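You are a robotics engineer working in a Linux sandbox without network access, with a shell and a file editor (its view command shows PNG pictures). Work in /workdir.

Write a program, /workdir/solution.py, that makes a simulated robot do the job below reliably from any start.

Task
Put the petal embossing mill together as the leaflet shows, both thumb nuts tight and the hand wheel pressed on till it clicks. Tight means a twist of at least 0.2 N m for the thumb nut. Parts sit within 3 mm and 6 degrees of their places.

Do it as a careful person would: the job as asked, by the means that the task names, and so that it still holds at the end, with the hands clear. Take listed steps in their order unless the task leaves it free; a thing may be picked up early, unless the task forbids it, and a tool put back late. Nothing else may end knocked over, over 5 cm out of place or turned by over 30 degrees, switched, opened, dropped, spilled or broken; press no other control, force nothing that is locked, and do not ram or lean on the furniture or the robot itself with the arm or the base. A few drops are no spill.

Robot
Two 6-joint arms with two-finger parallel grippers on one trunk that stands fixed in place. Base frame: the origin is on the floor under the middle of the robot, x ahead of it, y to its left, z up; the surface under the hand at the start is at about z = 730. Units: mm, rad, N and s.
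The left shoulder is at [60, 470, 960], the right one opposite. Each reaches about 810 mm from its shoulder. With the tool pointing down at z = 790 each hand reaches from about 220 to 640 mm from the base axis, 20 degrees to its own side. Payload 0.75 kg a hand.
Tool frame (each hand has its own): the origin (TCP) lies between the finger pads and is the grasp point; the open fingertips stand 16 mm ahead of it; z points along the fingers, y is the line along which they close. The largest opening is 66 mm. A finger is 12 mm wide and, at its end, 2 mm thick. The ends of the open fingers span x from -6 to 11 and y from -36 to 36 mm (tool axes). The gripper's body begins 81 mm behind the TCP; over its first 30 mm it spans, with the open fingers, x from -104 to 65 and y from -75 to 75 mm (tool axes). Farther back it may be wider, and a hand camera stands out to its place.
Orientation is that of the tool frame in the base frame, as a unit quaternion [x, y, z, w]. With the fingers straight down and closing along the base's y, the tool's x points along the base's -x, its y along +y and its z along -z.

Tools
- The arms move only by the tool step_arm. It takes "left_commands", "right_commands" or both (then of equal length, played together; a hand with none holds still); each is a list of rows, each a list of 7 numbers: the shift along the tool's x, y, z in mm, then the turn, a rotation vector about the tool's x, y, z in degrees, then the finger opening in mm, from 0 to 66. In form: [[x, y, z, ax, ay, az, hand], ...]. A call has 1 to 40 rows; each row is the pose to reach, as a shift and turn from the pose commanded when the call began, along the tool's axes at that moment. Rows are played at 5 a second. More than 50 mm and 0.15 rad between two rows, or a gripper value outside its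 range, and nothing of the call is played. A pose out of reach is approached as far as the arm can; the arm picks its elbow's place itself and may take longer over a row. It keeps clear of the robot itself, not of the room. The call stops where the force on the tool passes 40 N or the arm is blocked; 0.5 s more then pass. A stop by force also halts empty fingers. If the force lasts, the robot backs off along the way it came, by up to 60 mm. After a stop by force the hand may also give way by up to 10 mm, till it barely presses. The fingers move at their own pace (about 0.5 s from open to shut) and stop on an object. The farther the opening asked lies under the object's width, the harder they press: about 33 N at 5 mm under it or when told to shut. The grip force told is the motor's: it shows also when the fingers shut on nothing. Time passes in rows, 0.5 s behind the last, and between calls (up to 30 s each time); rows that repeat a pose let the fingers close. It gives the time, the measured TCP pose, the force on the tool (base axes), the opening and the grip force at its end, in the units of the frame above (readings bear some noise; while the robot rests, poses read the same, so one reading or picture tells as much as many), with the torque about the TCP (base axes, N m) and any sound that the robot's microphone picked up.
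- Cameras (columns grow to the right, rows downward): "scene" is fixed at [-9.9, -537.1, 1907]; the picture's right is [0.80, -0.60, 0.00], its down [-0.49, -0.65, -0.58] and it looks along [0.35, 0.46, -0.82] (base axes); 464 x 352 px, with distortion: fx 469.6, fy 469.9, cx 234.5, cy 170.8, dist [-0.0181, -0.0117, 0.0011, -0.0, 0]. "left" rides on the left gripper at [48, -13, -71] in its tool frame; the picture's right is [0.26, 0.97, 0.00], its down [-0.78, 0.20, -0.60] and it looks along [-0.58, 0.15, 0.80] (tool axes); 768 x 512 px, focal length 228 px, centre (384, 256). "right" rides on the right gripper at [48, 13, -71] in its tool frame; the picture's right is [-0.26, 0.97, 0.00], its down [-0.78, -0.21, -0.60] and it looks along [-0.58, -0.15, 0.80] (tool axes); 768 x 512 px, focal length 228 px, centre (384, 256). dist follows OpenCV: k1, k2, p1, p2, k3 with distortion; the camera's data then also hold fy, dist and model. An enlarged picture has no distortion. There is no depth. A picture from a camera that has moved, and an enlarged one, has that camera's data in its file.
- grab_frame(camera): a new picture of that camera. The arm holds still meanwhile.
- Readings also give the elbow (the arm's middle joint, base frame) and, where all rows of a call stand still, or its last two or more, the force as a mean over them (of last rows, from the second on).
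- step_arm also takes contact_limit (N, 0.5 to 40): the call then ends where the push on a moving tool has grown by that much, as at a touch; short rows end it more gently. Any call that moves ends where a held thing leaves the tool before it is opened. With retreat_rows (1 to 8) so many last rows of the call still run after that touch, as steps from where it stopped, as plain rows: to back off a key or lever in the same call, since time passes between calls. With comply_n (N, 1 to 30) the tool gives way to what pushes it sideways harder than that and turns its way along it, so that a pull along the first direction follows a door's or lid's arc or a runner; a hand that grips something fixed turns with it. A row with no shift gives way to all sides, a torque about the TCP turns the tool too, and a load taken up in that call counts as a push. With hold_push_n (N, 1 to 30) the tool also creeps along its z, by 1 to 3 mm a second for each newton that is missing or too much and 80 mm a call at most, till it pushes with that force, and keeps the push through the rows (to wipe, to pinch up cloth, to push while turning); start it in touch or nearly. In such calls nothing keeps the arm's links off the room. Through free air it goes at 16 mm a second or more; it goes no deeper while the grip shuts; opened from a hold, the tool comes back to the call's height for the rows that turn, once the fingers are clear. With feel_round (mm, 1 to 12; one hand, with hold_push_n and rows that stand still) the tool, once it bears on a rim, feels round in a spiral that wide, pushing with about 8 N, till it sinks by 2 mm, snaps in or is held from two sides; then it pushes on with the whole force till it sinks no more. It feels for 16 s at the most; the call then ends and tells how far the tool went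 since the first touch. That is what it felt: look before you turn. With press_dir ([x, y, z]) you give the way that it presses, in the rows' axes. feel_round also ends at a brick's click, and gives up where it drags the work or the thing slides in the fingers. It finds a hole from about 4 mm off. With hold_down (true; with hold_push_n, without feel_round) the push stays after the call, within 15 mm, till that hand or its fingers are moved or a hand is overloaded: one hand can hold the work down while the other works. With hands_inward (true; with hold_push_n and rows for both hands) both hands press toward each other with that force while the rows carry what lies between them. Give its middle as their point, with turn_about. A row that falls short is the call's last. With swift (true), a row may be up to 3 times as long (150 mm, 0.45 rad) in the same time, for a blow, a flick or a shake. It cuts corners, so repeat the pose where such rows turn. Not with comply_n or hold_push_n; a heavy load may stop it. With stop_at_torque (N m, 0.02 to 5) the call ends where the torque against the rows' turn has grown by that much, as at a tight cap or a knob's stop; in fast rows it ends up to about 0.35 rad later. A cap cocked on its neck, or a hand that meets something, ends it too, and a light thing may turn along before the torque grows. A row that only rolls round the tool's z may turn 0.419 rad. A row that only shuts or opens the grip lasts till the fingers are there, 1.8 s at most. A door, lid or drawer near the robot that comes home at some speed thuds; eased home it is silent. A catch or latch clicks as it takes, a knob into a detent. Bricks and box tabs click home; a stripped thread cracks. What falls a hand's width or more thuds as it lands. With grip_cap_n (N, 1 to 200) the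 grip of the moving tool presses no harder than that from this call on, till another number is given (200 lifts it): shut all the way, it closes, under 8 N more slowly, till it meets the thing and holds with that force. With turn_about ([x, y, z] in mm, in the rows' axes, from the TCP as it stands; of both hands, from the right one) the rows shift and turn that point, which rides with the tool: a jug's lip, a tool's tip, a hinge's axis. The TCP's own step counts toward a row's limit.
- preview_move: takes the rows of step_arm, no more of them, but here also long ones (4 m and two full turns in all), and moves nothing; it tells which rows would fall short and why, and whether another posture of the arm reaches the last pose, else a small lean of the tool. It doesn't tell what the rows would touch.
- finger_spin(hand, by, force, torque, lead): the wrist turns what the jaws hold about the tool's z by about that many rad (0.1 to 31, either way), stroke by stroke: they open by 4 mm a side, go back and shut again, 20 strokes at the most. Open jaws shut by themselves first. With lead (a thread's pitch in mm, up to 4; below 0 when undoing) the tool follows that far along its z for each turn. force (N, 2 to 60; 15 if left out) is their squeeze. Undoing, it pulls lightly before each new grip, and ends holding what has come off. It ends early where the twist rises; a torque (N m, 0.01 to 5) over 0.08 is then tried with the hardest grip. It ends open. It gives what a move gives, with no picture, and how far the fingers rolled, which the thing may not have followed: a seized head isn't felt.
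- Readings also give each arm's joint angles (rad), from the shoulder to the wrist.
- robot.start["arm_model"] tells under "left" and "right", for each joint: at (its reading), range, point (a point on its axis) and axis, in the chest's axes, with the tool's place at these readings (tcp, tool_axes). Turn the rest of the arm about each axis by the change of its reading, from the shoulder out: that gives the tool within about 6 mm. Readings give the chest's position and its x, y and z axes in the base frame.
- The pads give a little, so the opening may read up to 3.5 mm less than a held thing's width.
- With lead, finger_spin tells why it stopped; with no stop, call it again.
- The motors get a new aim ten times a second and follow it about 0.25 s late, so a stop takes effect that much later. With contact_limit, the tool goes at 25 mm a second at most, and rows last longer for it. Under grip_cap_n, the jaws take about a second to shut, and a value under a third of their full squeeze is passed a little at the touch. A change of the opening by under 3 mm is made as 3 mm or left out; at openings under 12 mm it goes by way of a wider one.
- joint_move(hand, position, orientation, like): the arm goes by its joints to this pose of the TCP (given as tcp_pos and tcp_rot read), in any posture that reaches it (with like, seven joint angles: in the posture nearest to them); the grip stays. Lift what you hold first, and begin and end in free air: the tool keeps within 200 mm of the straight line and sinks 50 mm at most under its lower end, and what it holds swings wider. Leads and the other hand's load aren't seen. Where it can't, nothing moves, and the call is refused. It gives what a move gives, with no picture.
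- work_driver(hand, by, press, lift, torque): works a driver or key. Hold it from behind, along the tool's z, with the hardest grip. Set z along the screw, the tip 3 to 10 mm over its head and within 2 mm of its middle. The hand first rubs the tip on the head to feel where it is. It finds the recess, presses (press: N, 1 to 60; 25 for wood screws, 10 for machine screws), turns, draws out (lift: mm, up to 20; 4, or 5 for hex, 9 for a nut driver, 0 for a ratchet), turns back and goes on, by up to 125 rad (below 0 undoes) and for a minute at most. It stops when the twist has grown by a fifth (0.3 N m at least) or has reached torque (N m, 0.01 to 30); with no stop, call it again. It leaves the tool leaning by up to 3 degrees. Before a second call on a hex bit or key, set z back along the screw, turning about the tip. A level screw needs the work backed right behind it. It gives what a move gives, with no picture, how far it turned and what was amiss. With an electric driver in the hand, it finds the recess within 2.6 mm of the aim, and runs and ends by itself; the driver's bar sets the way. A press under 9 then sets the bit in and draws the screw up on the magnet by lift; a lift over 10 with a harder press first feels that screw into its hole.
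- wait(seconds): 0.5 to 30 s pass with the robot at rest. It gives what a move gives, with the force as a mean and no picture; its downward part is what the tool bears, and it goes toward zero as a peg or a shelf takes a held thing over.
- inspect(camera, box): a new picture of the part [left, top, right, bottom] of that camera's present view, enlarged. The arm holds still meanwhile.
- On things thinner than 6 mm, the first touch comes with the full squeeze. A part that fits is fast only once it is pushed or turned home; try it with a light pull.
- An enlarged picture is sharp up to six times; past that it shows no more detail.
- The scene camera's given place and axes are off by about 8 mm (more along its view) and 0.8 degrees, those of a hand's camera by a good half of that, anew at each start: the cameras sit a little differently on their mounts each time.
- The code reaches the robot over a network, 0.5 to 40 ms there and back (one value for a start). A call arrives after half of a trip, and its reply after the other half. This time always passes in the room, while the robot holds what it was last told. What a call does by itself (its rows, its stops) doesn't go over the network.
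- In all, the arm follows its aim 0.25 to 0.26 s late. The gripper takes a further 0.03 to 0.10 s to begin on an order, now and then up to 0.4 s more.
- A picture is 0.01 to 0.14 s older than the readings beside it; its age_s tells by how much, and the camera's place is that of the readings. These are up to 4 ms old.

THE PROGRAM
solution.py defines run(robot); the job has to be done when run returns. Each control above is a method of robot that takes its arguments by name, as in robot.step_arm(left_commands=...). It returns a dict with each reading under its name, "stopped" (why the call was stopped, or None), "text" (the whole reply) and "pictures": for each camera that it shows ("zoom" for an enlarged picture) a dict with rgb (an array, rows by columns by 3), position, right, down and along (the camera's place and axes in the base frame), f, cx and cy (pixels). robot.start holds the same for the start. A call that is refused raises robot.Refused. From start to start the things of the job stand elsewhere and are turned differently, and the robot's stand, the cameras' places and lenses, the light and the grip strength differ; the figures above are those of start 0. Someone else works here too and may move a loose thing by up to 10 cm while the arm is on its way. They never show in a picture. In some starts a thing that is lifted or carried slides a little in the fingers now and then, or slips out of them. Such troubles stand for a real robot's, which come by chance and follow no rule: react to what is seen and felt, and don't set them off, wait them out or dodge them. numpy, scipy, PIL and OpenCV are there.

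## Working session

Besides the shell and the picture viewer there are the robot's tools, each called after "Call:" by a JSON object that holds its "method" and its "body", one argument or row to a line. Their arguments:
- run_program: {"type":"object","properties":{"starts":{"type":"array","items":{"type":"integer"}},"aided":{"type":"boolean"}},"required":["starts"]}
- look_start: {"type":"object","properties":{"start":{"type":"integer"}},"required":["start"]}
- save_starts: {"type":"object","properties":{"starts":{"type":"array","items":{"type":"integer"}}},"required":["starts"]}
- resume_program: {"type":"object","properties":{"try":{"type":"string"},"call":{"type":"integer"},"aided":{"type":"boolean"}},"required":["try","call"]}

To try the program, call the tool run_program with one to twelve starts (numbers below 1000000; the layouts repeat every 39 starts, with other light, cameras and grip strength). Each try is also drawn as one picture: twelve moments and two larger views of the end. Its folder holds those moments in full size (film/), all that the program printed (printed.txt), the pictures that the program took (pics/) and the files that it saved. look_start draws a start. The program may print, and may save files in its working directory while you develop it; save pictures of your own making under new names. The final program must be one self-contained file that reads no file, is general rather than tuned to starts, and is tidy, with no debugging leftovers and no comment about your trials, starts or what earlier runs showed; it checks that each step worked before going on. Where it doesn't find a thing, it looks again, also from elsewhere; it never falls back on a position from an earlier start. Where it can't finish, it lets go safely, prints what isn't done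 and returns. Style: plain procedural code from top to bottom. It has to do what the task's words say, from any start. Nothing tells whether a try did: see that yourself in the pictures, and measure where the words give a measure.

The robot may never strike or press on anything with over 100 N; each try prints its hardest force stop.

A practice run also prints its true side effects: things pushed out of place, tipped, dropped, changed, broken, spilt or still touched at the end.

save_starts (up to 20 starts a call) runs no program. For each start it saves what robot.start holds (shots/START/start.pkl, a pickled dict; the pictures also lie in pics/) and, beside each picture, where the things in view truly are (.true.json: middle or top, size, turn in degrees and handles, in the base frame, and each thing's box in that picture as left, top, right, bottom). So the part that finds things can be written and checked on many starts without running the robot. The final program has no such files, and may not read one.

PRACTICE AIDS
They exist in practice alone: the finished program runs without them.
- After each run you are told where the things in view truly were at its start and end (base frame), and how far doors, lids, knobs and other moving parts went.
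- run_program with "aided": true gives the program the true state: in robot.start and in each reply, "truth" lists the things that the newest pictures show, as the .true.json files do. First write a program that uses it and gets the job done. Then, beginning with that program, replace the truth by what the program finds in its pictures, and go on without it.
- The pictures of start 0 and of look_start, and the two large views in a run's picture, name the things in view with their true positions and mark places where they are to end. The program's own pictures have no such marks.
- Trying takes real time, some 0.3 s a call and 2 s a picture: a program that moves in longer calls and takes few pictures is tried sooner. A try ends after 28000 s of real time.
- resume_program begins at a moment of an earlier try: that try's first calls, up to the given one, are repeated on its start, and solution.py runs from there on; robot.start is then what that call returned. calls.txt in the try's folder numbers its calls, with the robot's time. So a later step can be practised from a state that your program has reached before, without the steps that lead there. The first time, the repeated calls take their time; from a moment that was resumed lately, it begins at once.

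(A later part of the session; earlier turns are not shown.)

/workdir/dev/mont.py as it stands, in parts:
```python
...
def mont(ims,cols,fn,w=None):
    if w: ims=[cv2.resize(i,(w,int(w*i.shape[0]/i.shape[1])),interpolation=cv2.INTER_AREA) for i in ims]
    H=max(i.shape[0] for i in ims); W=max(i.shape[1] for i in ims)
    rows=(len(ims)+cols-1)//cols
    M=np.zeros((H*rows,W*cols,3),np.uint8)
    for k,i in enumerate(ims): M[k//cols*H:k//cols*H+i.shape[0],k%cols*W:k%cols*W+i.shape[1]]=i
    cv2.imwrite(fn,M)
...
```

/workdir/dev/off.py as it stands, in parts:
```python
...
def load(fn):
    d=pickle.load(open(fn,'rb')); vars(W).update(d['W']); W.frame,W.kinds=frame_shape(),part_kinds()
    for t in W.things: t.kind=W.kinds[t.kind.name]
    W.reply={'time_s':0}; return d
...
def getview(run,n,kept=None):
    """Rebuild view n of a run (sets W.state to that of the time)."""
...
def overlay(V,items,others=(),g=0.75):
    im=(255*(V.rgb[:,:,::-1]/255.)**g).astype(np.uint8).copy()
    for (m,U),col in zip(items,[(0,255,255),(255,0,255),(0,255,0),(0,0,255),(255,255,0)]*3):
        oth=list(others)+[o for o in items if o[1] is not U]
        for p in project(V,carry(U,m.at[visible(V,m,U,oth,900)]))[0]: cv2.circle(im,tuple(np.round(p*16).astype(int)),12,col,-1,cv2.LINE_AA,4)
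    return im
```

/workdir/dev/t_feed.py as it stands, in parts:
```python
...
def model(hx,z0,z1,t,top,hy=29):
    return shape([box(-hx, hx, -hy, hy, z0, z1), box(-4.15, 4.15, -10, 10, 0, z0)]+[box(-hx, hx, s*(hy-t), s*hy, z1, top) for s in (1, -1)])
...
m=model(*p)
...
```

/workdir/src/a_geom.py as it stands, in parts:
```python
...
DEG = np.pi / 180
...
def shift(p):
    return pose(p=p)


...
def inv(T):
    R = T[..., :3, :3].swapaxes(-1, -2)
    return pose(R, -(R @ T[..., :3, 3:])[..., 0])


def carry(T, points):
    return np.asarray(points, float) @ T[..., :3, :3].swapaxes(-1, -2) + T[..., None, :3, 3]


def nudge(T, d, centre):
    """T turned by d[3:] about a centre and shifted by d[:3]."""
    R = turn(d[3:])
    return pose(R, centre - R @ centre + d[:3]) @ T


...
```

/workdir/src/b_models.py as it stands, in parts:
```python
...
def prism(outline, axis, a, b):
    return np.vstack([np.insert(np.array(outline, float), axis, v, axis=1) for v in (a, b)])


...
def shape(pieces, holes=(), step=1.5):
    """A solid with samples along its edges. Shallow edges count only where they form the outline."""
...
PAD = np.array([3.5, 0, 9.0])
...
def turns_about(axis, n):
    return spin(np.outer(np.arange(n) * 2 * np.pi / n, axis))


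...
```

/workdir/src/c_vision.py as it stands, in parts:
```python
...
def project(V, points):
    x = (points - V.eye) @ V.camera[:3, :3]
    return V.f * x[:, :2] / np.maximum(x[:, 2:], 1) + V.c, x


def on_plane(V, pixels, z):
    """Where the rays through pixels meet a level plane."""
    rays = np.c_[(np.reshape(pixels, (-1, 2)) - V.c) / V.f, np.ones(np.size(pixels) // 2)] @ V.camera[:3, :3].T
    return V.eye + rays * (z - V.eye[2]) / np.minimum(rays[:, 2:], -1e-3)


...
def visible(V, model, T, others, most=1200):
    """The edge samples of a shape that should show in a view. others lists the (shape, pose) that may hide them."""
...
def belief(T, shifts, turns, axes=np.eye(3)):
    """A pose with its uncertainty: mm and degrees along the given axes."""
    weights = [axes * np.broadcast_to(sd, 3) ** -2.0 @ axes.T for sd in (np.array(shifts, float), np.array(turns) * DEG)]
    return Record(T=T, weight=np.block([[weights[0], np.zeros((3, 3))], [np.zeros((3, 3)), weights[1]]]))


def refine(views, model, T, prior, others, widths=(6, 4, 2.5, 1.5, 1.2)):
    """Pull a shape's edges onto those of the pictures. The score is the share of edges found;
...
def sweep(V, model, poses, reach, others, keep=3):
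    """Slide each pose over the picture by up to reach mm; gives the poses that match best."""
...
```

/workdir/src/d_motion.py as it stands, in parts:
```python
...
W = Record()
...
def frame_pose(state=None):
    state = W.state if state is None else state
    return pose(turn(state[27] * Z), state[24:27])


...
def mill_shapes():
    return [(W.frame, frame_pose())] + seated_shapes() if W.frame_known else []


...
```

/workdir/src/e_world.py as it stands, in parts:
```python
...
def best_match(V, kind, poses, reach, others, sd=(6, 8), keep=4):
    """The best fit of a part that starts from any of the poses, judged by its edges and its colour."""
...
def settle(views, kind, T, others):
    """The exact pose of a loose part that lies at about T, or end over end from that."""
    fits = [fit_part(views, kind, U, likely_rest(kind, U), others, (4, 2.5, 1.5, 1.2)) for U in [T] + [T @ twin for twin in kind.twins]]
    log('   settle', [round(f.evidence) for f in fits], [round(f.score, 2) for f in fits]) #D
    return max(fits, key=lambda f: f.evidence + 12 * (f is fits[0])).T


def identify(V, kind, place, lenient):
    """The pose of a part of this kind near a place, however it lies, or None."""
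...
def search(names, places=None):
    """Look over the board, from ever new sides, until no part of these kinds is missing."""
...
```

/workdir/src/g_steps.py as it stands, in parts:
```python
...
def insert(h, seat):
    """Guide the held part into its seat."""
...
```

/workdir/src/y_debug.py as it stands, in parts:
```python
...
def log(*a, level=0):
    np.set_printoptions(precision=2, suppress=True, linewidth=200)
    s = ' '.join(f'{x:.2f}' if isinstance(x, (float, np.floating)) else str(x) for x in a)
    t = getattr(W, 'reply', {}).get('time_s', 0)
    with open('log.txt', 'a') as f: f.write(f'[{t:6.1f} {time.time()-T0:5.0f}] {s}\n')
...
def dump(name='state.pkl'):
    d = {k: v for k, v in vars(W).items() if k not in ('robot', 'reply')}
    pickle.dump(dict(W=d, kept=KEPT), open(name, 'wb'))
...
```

View /tmp/m.jpg

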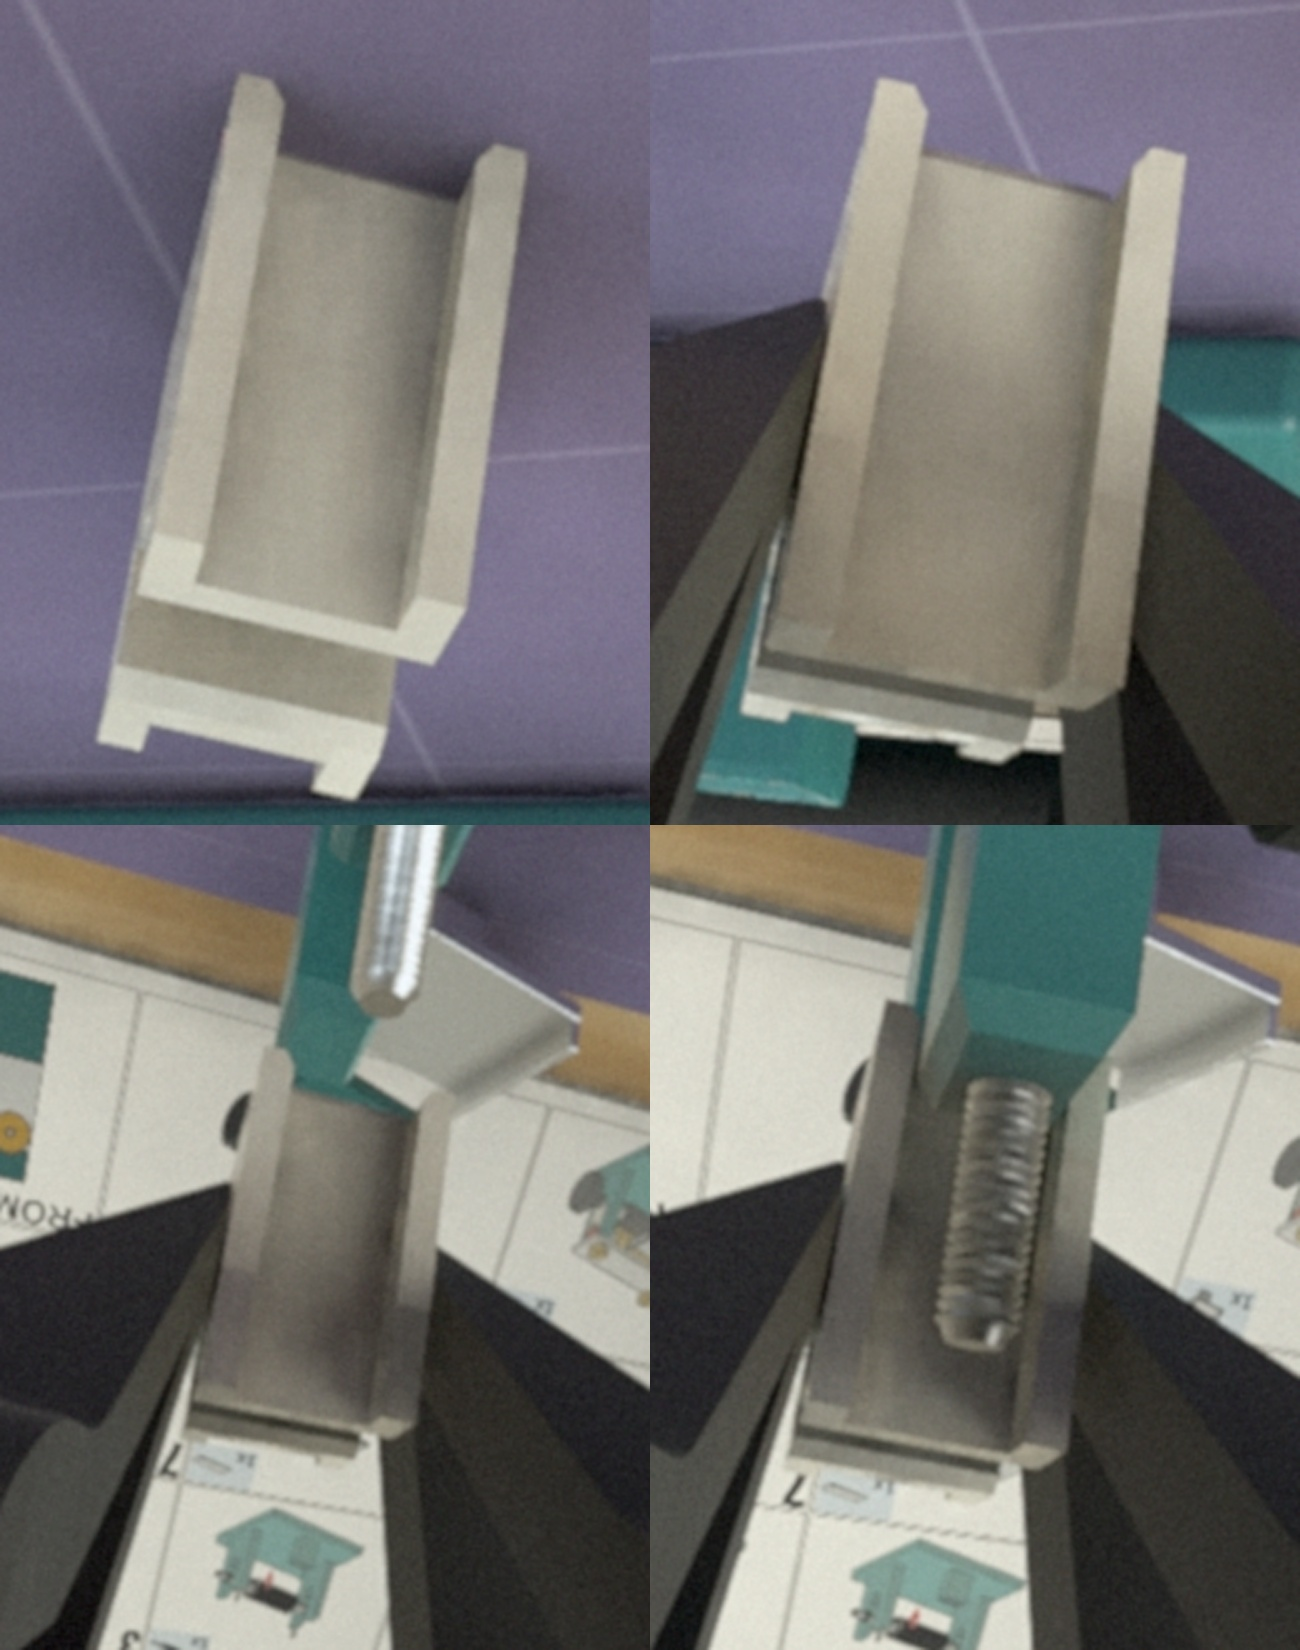

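```bash
cd /workdir && cat dev/t_feed.py | head -50; cat > /tmp/a.py <<'E'
import sys; sys.path.insert(0,'/workdir/dev')
from off import *
from mont import *
run='026_start18'
d=load(f'runs/{run}/state.pkl')
kind=W.kinds['bearing block']
thing=[t for t in W.things if t.kind is kind and t.seat is None][0]
V=getview(run,62,d['kept'])
# block as it stood
best=None
T0=identify(V,kind,np.array([348.,141,755]),True); print('stood',T0)
V=getview(run,63,d['kept'])
# grip guess: tool 30 mm lower
G=inv(shift(-30*Z)@V.tool)@T0
print(G)
ims=[]
for n in (63,64,66,68):
    V=getview(run,n,d['kept'])
    others=V.own+mill_shapes()
    pinch=carry(V.tool,[PAD])[0]; ax=V.tool[:3,:3]
    out=[]
    for a in range(-9,13,3):
        T=nudge(V.tool@G,np.r_[0,0,0,a*DEG*ax[:,1]],pinch)
        fits=[refine([V],kind.model,U,belief(U,[4,2,4],[1.5,0.1,1.5],ax),others,(6,4,2.5,1.5,1.2)) for U in sweep(V,kind.model,[T],6,others,3)]
        f=max(fits,key=lambda f:f.evidence)
        out.append(f'{a}:{f.score:.2f}/{f.evidence:.0f}')
        if n in(63,64) and a in (-3,0,3,9): ims.append(overlay(V,[(kind.model,f.T)],others)[60:440,260:520])
    print(n,*out)
mont(ims,4,'/tmp/m.jpg',420)
E
python /tmp/a.py
```

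```text
from off import *
from mont import mont
d=load('/workdir/runs/025_start7/state.pkl'); kept=d['kept']; grip=W.arms['left'].grip
Vs=[getview('025_start7',n,kept) for n in (19,21,22,23,24,25,65)]
def model(hx,z0,z1,t,top,hy=29):
    return shape([box(-hx, hx, -hy, hy, z0, z1), box(-4.15, 4.15, -10, 10, 0, z0)]+[box(-hx, hx, s*(hy-t), s*hy, z1, top) for s in (1, -1)])
p=np.array([25,31,35,3,44.])
m=model(*p)
T0=shift([336,34,739.])@spin(-99*DEG*Z)
def ref(V,m,T,w): return refine([V],m,T,belief(T,10,5),V.own,w)
Ts=[]
for i,V in enumerate(Vs):
    T=T0 if i<4 else V.tool@grip
    Ts.append(max((ref(V,m,U,(12,9,6,4,2.5,1.5)) for U in sweep(V,m,[T],15,V.own,5)),key=lambda f:f.score).T)
def ev(p,keep=False):
    m=model(*p); out=[ref(V,m,T,(4,2.5,1.5,1.5)) for V,T in zip(Vs,Ts)]
    if keep: Ts[:]=[f.T for f in out]
    return np.mean([f.score for f in out]),out
best,_=ev(p,True); print(best)
for step in (0.5,0.25,0.12):
    for it in range(2):
        for k in range(4):
            for s in (1,-1):
                while True:
                    q=p.copy(); q[k]+=s*step; v,_=ev(q)
                    if v>best+1e-4: best,p=v,q; ev(p,True)
                    else: break
    print(step,best,p)
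v,out=ev(p); m=model(*p)
for V,f in zip(Vs,out): print(f.score,f.T[:3,3],f.T[:3,2],(inv(V.tool)@f.T)[:3,3],(inv(V.tool)@f.T)[:3,2])
mont([overlay(V,[(m,f.T)],V.own,1.0)[:400,200:650] for V,f in zip(Vs,out)],4,'/workdir/pics/m.png')
stood NoneTraceback (most recent call last):
  File "/tmp/a.py", line 14, in <module>
    G=inv(shift(-30*Z)@V.tool)@T0
      ~~~~~~~~~~~~~~~~~~~~~~~~^~~
ValueError: matmul: Input operand 1 does not have enough dimensions (has 0, gufunc core with signature (n?,k),(k,m?)->(n?,m?) requires 1)
```

View /tmp/m.jpg

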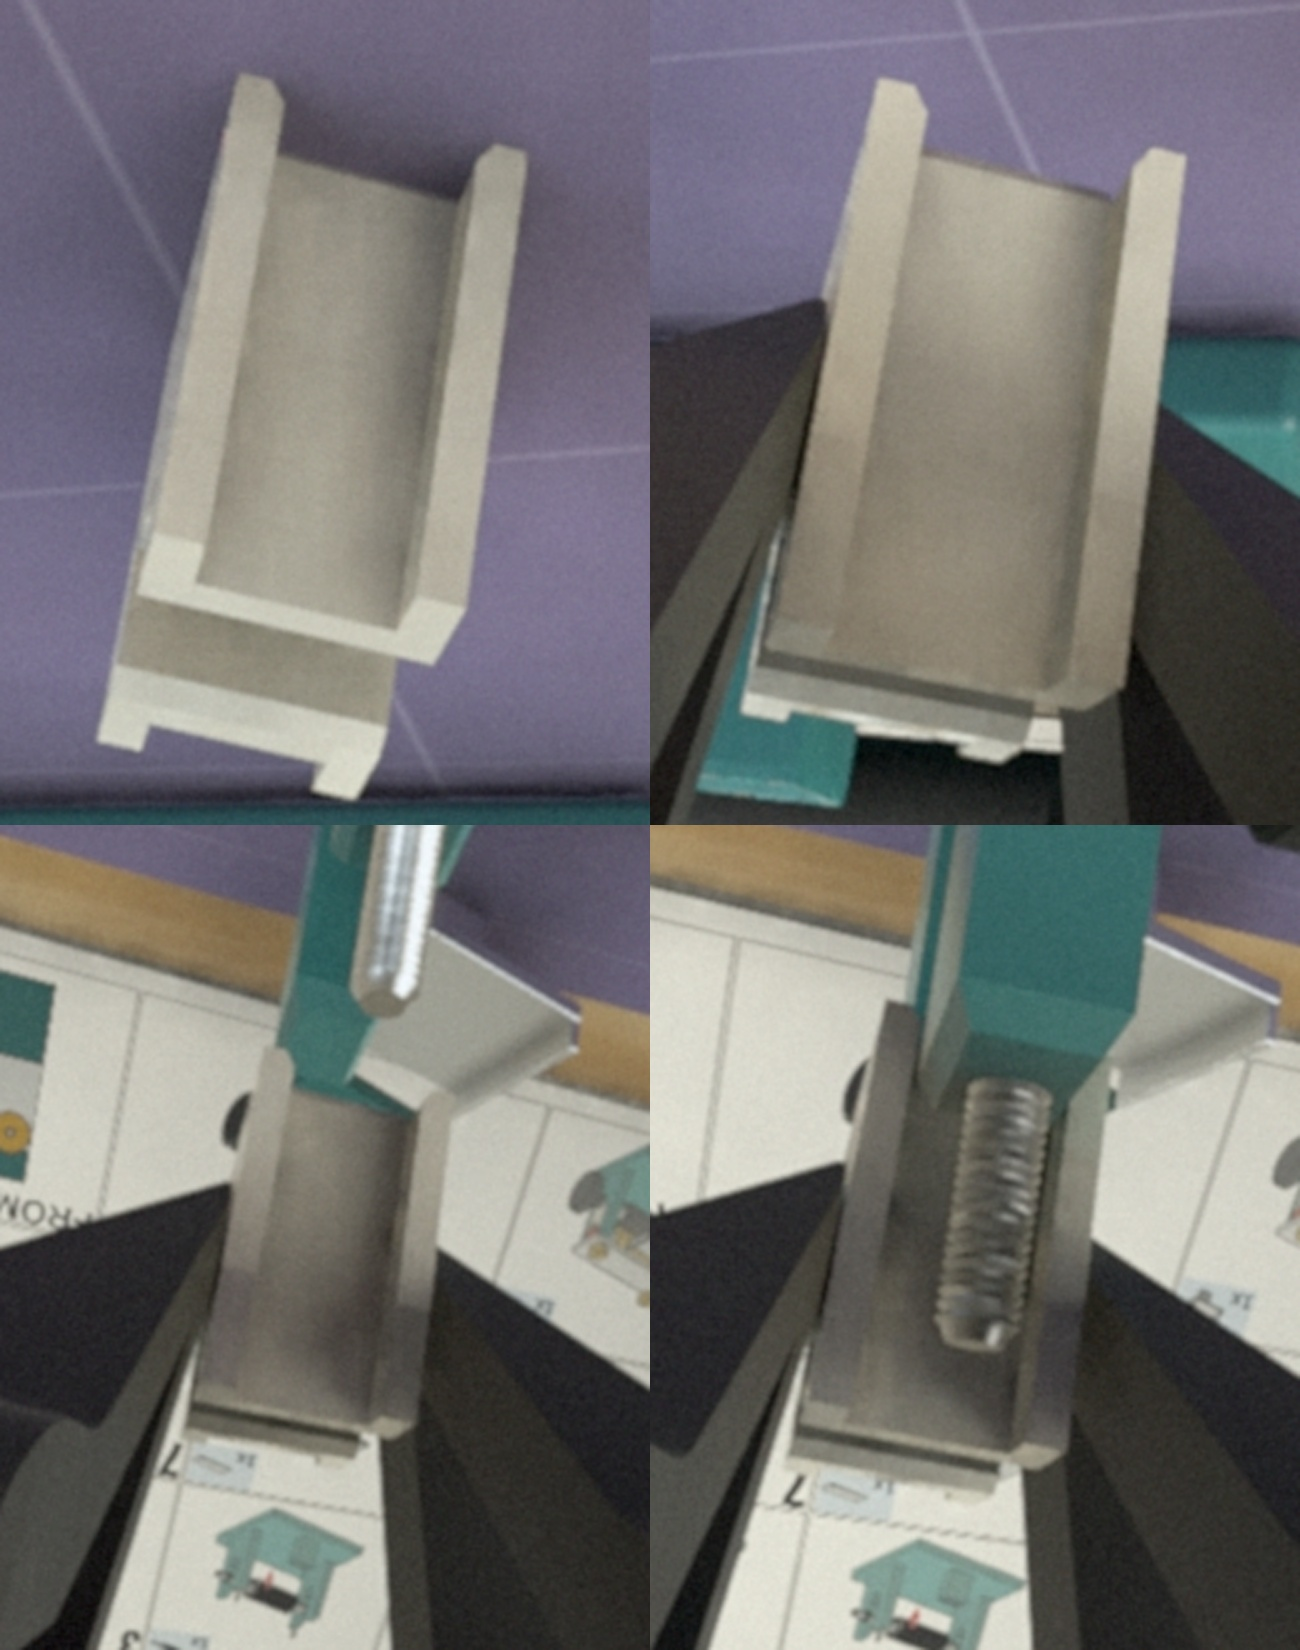

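```bash
cd /workdir && cat > dev/t_block.py <<'E'
import sys,re; sys.path.insert(0,'/workdir/dev')
from off import *
from mont import *
name=sys.argv[1]
items=[]
for run in sys.argv[2:]:
    d=load(f'runs/{run}/state.pkl'); kind=W.kinds[name]; W.things=[]
    sec=None; T=None; G=None; ng=0
    for l in open(f'runs/{run}/log.txt'):
        if '=====' in l: sec=name in l
        m=re.search(r'show \d+ v(\d+) (again|grip) ([\d.]+)',l)
        if not(sec and m): continue
        V=getview(run,int(m[1]),d['kept']); others=V.own+[(W.frame,frame_pose())]
        if m[2]=='again':
            place=on_plane(V,V.size/2,739+12)[0]
            lying=(shift(np.r_[place[:2],739])@turns_about(Z,36)[:,None]@kind.rests).reshape(-1,4,4)
            b=best_match(V,kind,lying,14,others,keep=8)
            if b.quality<0.55: T=None; continue
            T=settle([V],kind,b.T,others); G=None; ng=0
            items.append((run,V,T,others,'again'))
        elif T is not None and ng<3:
            if G is None: G=inv(shift(-30*Z)@V.tool)@T
            ax=V.tool[:3,:3]
            fits=[refine([V],kind.model,U,belief(U,[4,2,4],[1.5,0.7,1.5],ax),others,(6,4,2.5,1.5,1.2)) for U in sweep(V,kind.model,[V.tool@G],8,others,3)]
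            if not fits: continue
            f=max(fits,key=lambda f:f.evidence); ng+=1
            if ng==1: G=inv(V.tool)@f.T
            print(run,V.n,m[3],round(f.score,2))
            items.append((run,V,f.T,others,'grip'))
for it in items: it[1].maps={}; 
pickle.dump([(r,V.n,T,k) for r,V,T,o,k in items],open(f'/tmp/{name[:5]}.pkl','wb'))
def crop(V,T):
    im=overlay(V,[(kind.model,T)],V.own); p=project(V,carry(T,kind.model.corners))[0]; c=(p.min(0)+p.max(0))/2; r=np.ptp(p,axis=0).max()/2+12
    return cv2.resize(cv2.getRectSubPix(im,(int(2*r),)*2,tuple(c.astype(float))),(200,200))
mont([crop(V,T) for r,V,T,o,k in items],9,'/tmp/m.jpg')
E
time python dev/t_block.py "bearing block" 026_start18 026_start1 026_start0 026_start4 026_start9 026_start12
```

```text
   settle [717, 362] [np.float64(0.73), np.float64(0.61)]
   settle [550, 406] [np.float64(0.64), np.float64(0.63)]
026_start18 47 0.63 0.62
026_start18 48 0.71 0.71
026_start18 50 0.71 0.71
   settle [661, 234] [np.float64(0.75), np.float64(0.54)]
   settle [684, 232] [np.float64(0.82), np.float64(0.56)]
026_start18 58 0.81 0.81
026_start18 60 0.79 0.79
   settle [704, 491] [np.float64(0.72), np.float64(0.65)]
   settle [662, 440] [np.float64(0.68), np.float64(0.62)]
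026_start18 63 0.60 0.64
026_start18 64 0.61 0.66
026_start18 66 0.62 0.67Traceback (most recent call last):
  File "/workdir/dev/t_block.py", line 13, in <module>
    V=getview(run,int(m[1]),d['kept']); others=V.own+[(W.frame,frame_pose())]
  File "/workdir/dev/off.py", line 17, in getview
    k=kept[n]
      ~~~~^^^
IndexError: list index out of range

real	0m7.665s
user	0m8.863s
sys	0m0.634s
```

View /tmp/m.jpg

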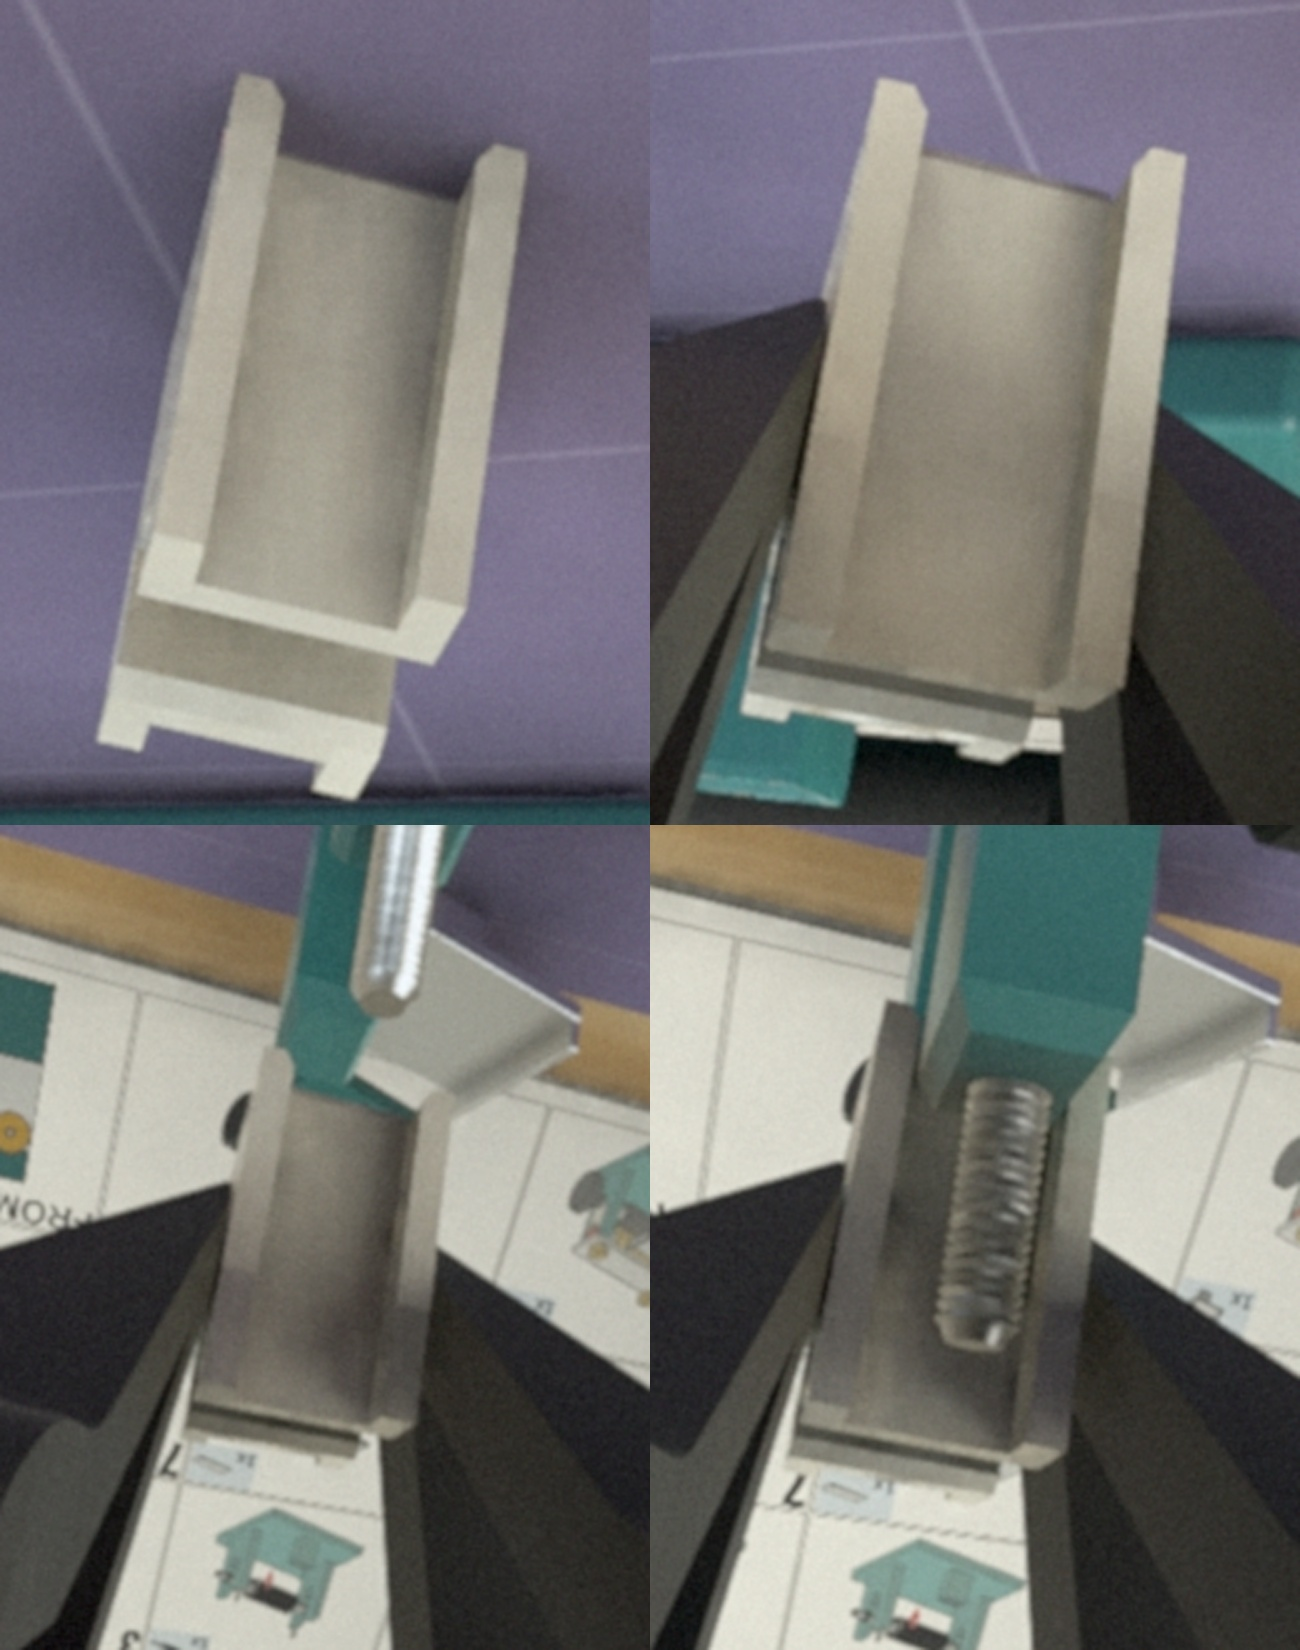

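```bash
cd /workdir && sed -i "s/if not(sec and m): continue/if not(sec and m) or int(m[1])>=len(d['kept']): continue/" dev/t_block.py && rm /tmp/m.jpg; time python dev/t_block.py "bearing block" 026_start18 026_start1 026_start0 026_start4 026_start9 026_start12 | grep -v settle | tr '\n' ';'
```

```text
026_start18 47 0.63 0.62;026_start18 48 0.71 0.71;026_start18 50 0.71 0.71;026_start18 58 0.81 0.81;026_start18 60 0.79 0.79;026_start18 63 0.60 0.64;026_start18 64 0.61 0.66;026_start18 66 0.62 0.67;026_start1 41 0.68 0.68;026_start1 42 0.73 0.71;026_start1 44 0.73 0.71;026_start1 57 0.71 0.71;026_start1 58 0.75 0.76;026_start1 60 0.75 0.74;026_start0 42 0.85 0.85;026_start0 44 0.76 0.76;026_start0 47 0.76 0.76;026_start0 48 0.74 0.73;026_start0 50 0.73 0.72;026_start4 50 0.69 0.69;026_start4 51 0.75 0.73;026_start4 53 0.74 0.72;026_start4 61 0.68 0.68;026_start4 62 0.76 0.74;026_start4 64 0.75 0.73;026_start9 65 0.73 0.73;026_start9 66 0.71 0.69;026_start9 68 0.73 0.74;026_start9 80 0.72 0.72;026_start9 81 0.68 0.65;026_start9 83 0.73 0.71;026_start12 46 0.74 0.74;026_start12 47 0.74 0.73;026_start12 49 0.73 0.72;026_start12 57 0.73 0.73;026_start12 58 0.76 0.74;026_start12 60 0.73 0.72;
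real	0m35.868s
user	0m42.765s
sys	0m3.355s
```

View /tmp/m.jpg

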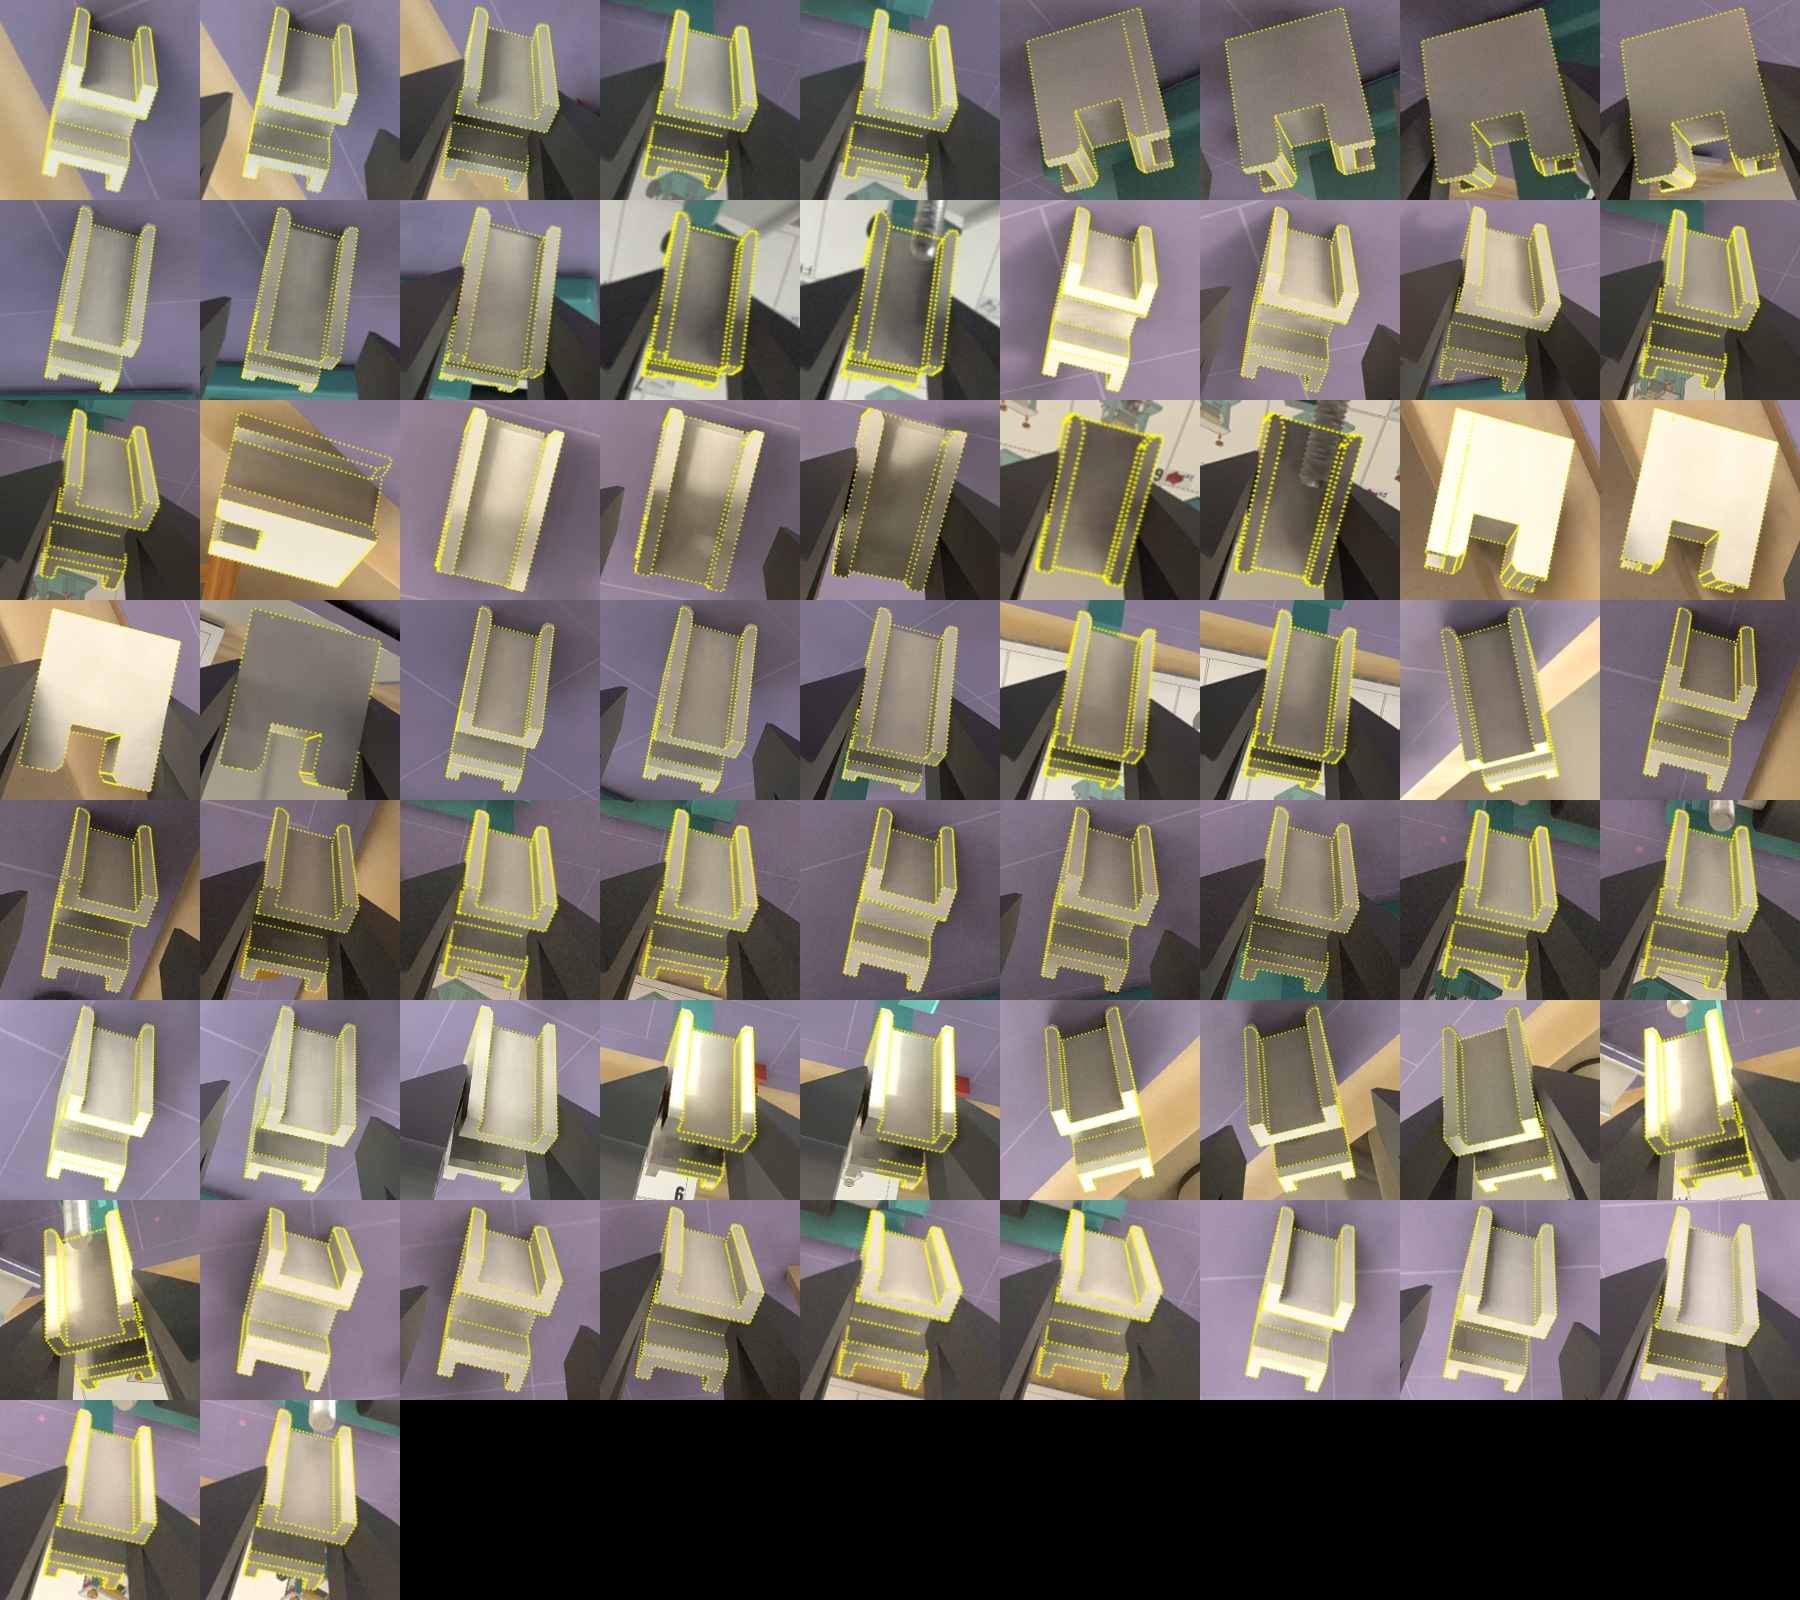

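```bash
cd /workdir && python - <<'E'
import json,glob
seen={}
for f in glob.glob('shots/*/pics/*scene.true.json')[:8]:
    j=json.load(open(f)); 
    for t in (j if isinstance(j,list) else j.get('things',j)):
        seen.setdefault(t['name'],[]).append(t.get('size'))
for k,v in seen.items(): print(k,v[:4])
E
cat > dev/t_block2.py <<'E'
import sys,re; sys.path.insert(0,'/workdir/dev')
from off import *
from mont import *
rows=pickle.load(open('/tmp/beari.pkl','rb'))
items=[];last=None
for i,(run,n,T,k) in enumerate(rows):
    if i==19 or (k=='grip' and rows[i-1][3]=='grip' and rows[i-2][3]=='grip'): continue
    if run!=last: d=load(f'runs/{run}/state.pkl'); last=run
    V=getview(run,n,d['kept']); V.maps={}; V.rgb=None
    if V.f<500: continue
    items.append([V,T,V.own[:1]])
print(len(items))
names='bx hy fy cy cz nz nx ncx ncz bcx bcz'.split()
def model(bx,hy,fy,cy,cz,nz,nx,ncx,ncz,bcx,bcz,H=33,fx=14.1):
    pieces = [prism([[s * hy, 0], [s * hy, H], [s * fy, H], [s * fy, cz], [s * (fy+cy), 0]], 0, u * bx, u * fx) for s in (1, -1) for u in (1, -1)]
    pieces.append(prism([[bx,nz],[bx,bcz],[bx-bcx,0],[bcx-bx,0],[-bx,bcz],[-bx,nz]],1,-hy,hy))
    pieces += [prism([[u * bx, nz], [u * nx, nz], [u * nx, H - ncz], [u * (nx+ncx), H], [u * bx, H]], 1, -hy, hy) for u in (1, -1)]
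    return shape(pieces, step=1)
def ev(p,keep=False):
    m=model(*p); out=[refine([V],m,T,belief(T,3,1.5),o,(2.5,1.5) if keep else (1.5,)) for V,T,o in items]
    if keep:
        for it,f in zip(items,out): it[1]=f.T
    return np.mean([f.score for f in out])
p=np.array([9.7,9.55,6.4,1.2,1.5,22.4,5.38,1.52,2,0.05,0.05])
print(ev(np.array([9.7,9.55,6.4,1.5,2.5,22.4,5.38,1.52,2,0.05,0.05]),True))
best=ev(p,True); best=ev(p); print(best,flush=True)
for step in (0.3,0.15,0.06):
    for it in range(1):
        for k in range(9):
            for s in (1,-1):
                moved=False
                while True:
                    q=p.copy(); q[k]+=s*step
                    if q[k]<0.05: break
                    v=ev(q)
                    if v>best+1e-4: p=q; ev(p,True); best=ev(p); moved=True
                    else: break
                if moved: break
    print(step,round(best,4),dict(zip(names,p.round(2).tolist())),flush=True)
for b in [(0.5,0.5),(0.8,0.8),(1,1),(1.2,1.2),(1.5,1.5),(1,2),(0.6,1.2)]:
    q=p.copy(); q[9:]=b; Ts=[it[1] for it in items]; ev(q,True); print(b,ev(q))
    for it,T in zip(items,Ts): it[1]=T
E
time python dev/t_block2.py
```

```text
rubber roller [[33.0, 33.0, 165.0], [33.0, 33.0, 165.0], [33.0, 33.0, 165.0], [33.0, 33.0, 165.0]]
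brass vein roller [[33.0, 33.0, 146.0], [33.0, 33.0, 146.0], [33.0, 33.0, 146.0], [33.0, 33.0, 146.0]]
bearing block [[19.0, 28.0, 33.0], [19.0, 28.0, 33.0], [19.0, 28.0, 33.0], [19.0, 28.0, 33.0]]
pressure block [[19.0, 28.0, 16.0], [19.0, 28.0, 16.0], [19.0, 28.0, 16.0], [19.0, 28.0, 16.0]]
bridge plate [[152.0, 56.0, 8.0], [152.0, 56.0, 8.0], [152.0, 56.0, 8.0], [152.0, 56.0, 8.0]]
feed table [[58.0, 50.0, 44.0], [58.0, 50.0, 44.0], [58.0, 50.0, 44.0], [58.0, 50.0, 44.0]]
thumb nut [[27.0, 27.0, 15.0], [27.0, 27.0, 15.0], [27.0, 27.0, 15.0], [27.0, 27.0, 15.0]]
hand wheel [[55.0, 55.0, 32.0], [55.0, 55.0, 32.0], [55.0, 55.0, 32.0], [55.0, 55.0, 32.0]]
mill frame [[152.0, 128.0, 135.0], [152.0, 128.0, 135.0], [152.0, 128.0, 135.0], [152.0, 128.0, 135.0]]
purple craft board [[820.0, 340.0, 43.0], [820.0, 340.0, 43.0], [820.0, 340.0, 43.0], [820.0, 340.0, 43.0]]
embossing mill leaflet [[420.0, 193.0, 265.0], [420.0, 193.0, 265.0]]
40
0.7624805132543695
0.770331811152071
0.3 0.7933 {'bx': 9.7, 'hy': 9.55, 'fy': 6.4, 'cy': 0.3, 'cz': 1.5, 'nz': 22.4, 'nx': 5.38, 'ncx': 1.52, 'ncz': 1.7, 'bcx': 0.05, 'bcz': 0.05}
0.15 0.7968 {'bx': 9.55, 'hy': 9.55, 'fy': 6.4, 'cy': 0.3, 'cz': 1.5, 'nz': 22.4, 'nx': 5.38, 'ncx': 1.37, 'ncz': 1.55, 'bcx': 0.05, 'bcz': 0.05}
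0.06 0.7984 {'bx': 9.55, 'hy': 9.55, 'fy': 6.4, 'cy': 0.3, 'cz': 1.56, 'nz': 22.46, 'nx': 5.38, 'ncx': 1.43, 'ncz': 1.61, 'bcx': 0.05, 'bcz': 0.05}
(0.5, 0.5) 0.8047527872356444
(0.8, 0.8) 0.8060706530172166
(1, 1) 0.8053407700488752
(1.2, 1.2) 0.8033409224883673
(1.5, 1.5) 0.7950871660116536
(1, 2) 0.7795333802228974
(0.6, 1.2) 0.8033035192751375
real	0m30.604s
user	0m38.760s
sys	0m2.560s
```

```bash
cd /workdir && cat > /tmp/a.py <<'E'
import sys,re; sys.path.insert(0,'/workdir/dev')
from off import *
from mont import *
exec(open('dev/t_block2.py').read().split("names=")[1].split('def ev')[0].split('\n',1)[1])
rows=pickle.load(open('/tmp/beari.pkl','rb'))
m=model(9.55,9.55,6.4,1.2,1.3,22.45,5.38,1.43,1.6,0.8,0.8)
ims=[]
for i in (11,21,45,57,7,27):
    run,n,T,k=rows[i]
    d=load(f'runs/{run}/state.pkl'); V=getview(run,n,d['kept'])
    f=refine([V],m,T,belief(T,3,1.5),V.own,(4,2.5,1.5,1.2)); T=f.T; print(f.score)
    p=project(V,carry(T,m.corners))[0]; c=(p.min(0)+p.max(0))/2; r=int(np.ptp(p,axis=0).max()/2+8); s=800/(2*r)
    raw=(255*(V.rgb[:,:,::-1]/255.)**0.8).astype(np.uint8)
    A=np.array([[s,0,300-s*c[0]],[0,s,400-s*c[1]]])
    im=cv2.warpAffine(raw,A,(600,800),flags=cv2.INTER_CUBIC)
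    for q in project(V,carry(T,m.at[visible(V,m,T,V.own,3000)]))[0]: cv2.circle(im,tuple(np.round((A@[*q,1])*16).astype(int)),18,(0,0,255),-1,cv2.LINE_AA,4)
    ims.append(im)
mont(ims,3,'/tmp/m.jpg')
E
python /tmp/a.py
```

```text
0.697212437940458
0.7173895953827287
0.7907819280933035
0.7921706429219606
0.8252164650594412
0.8668774695749963
```

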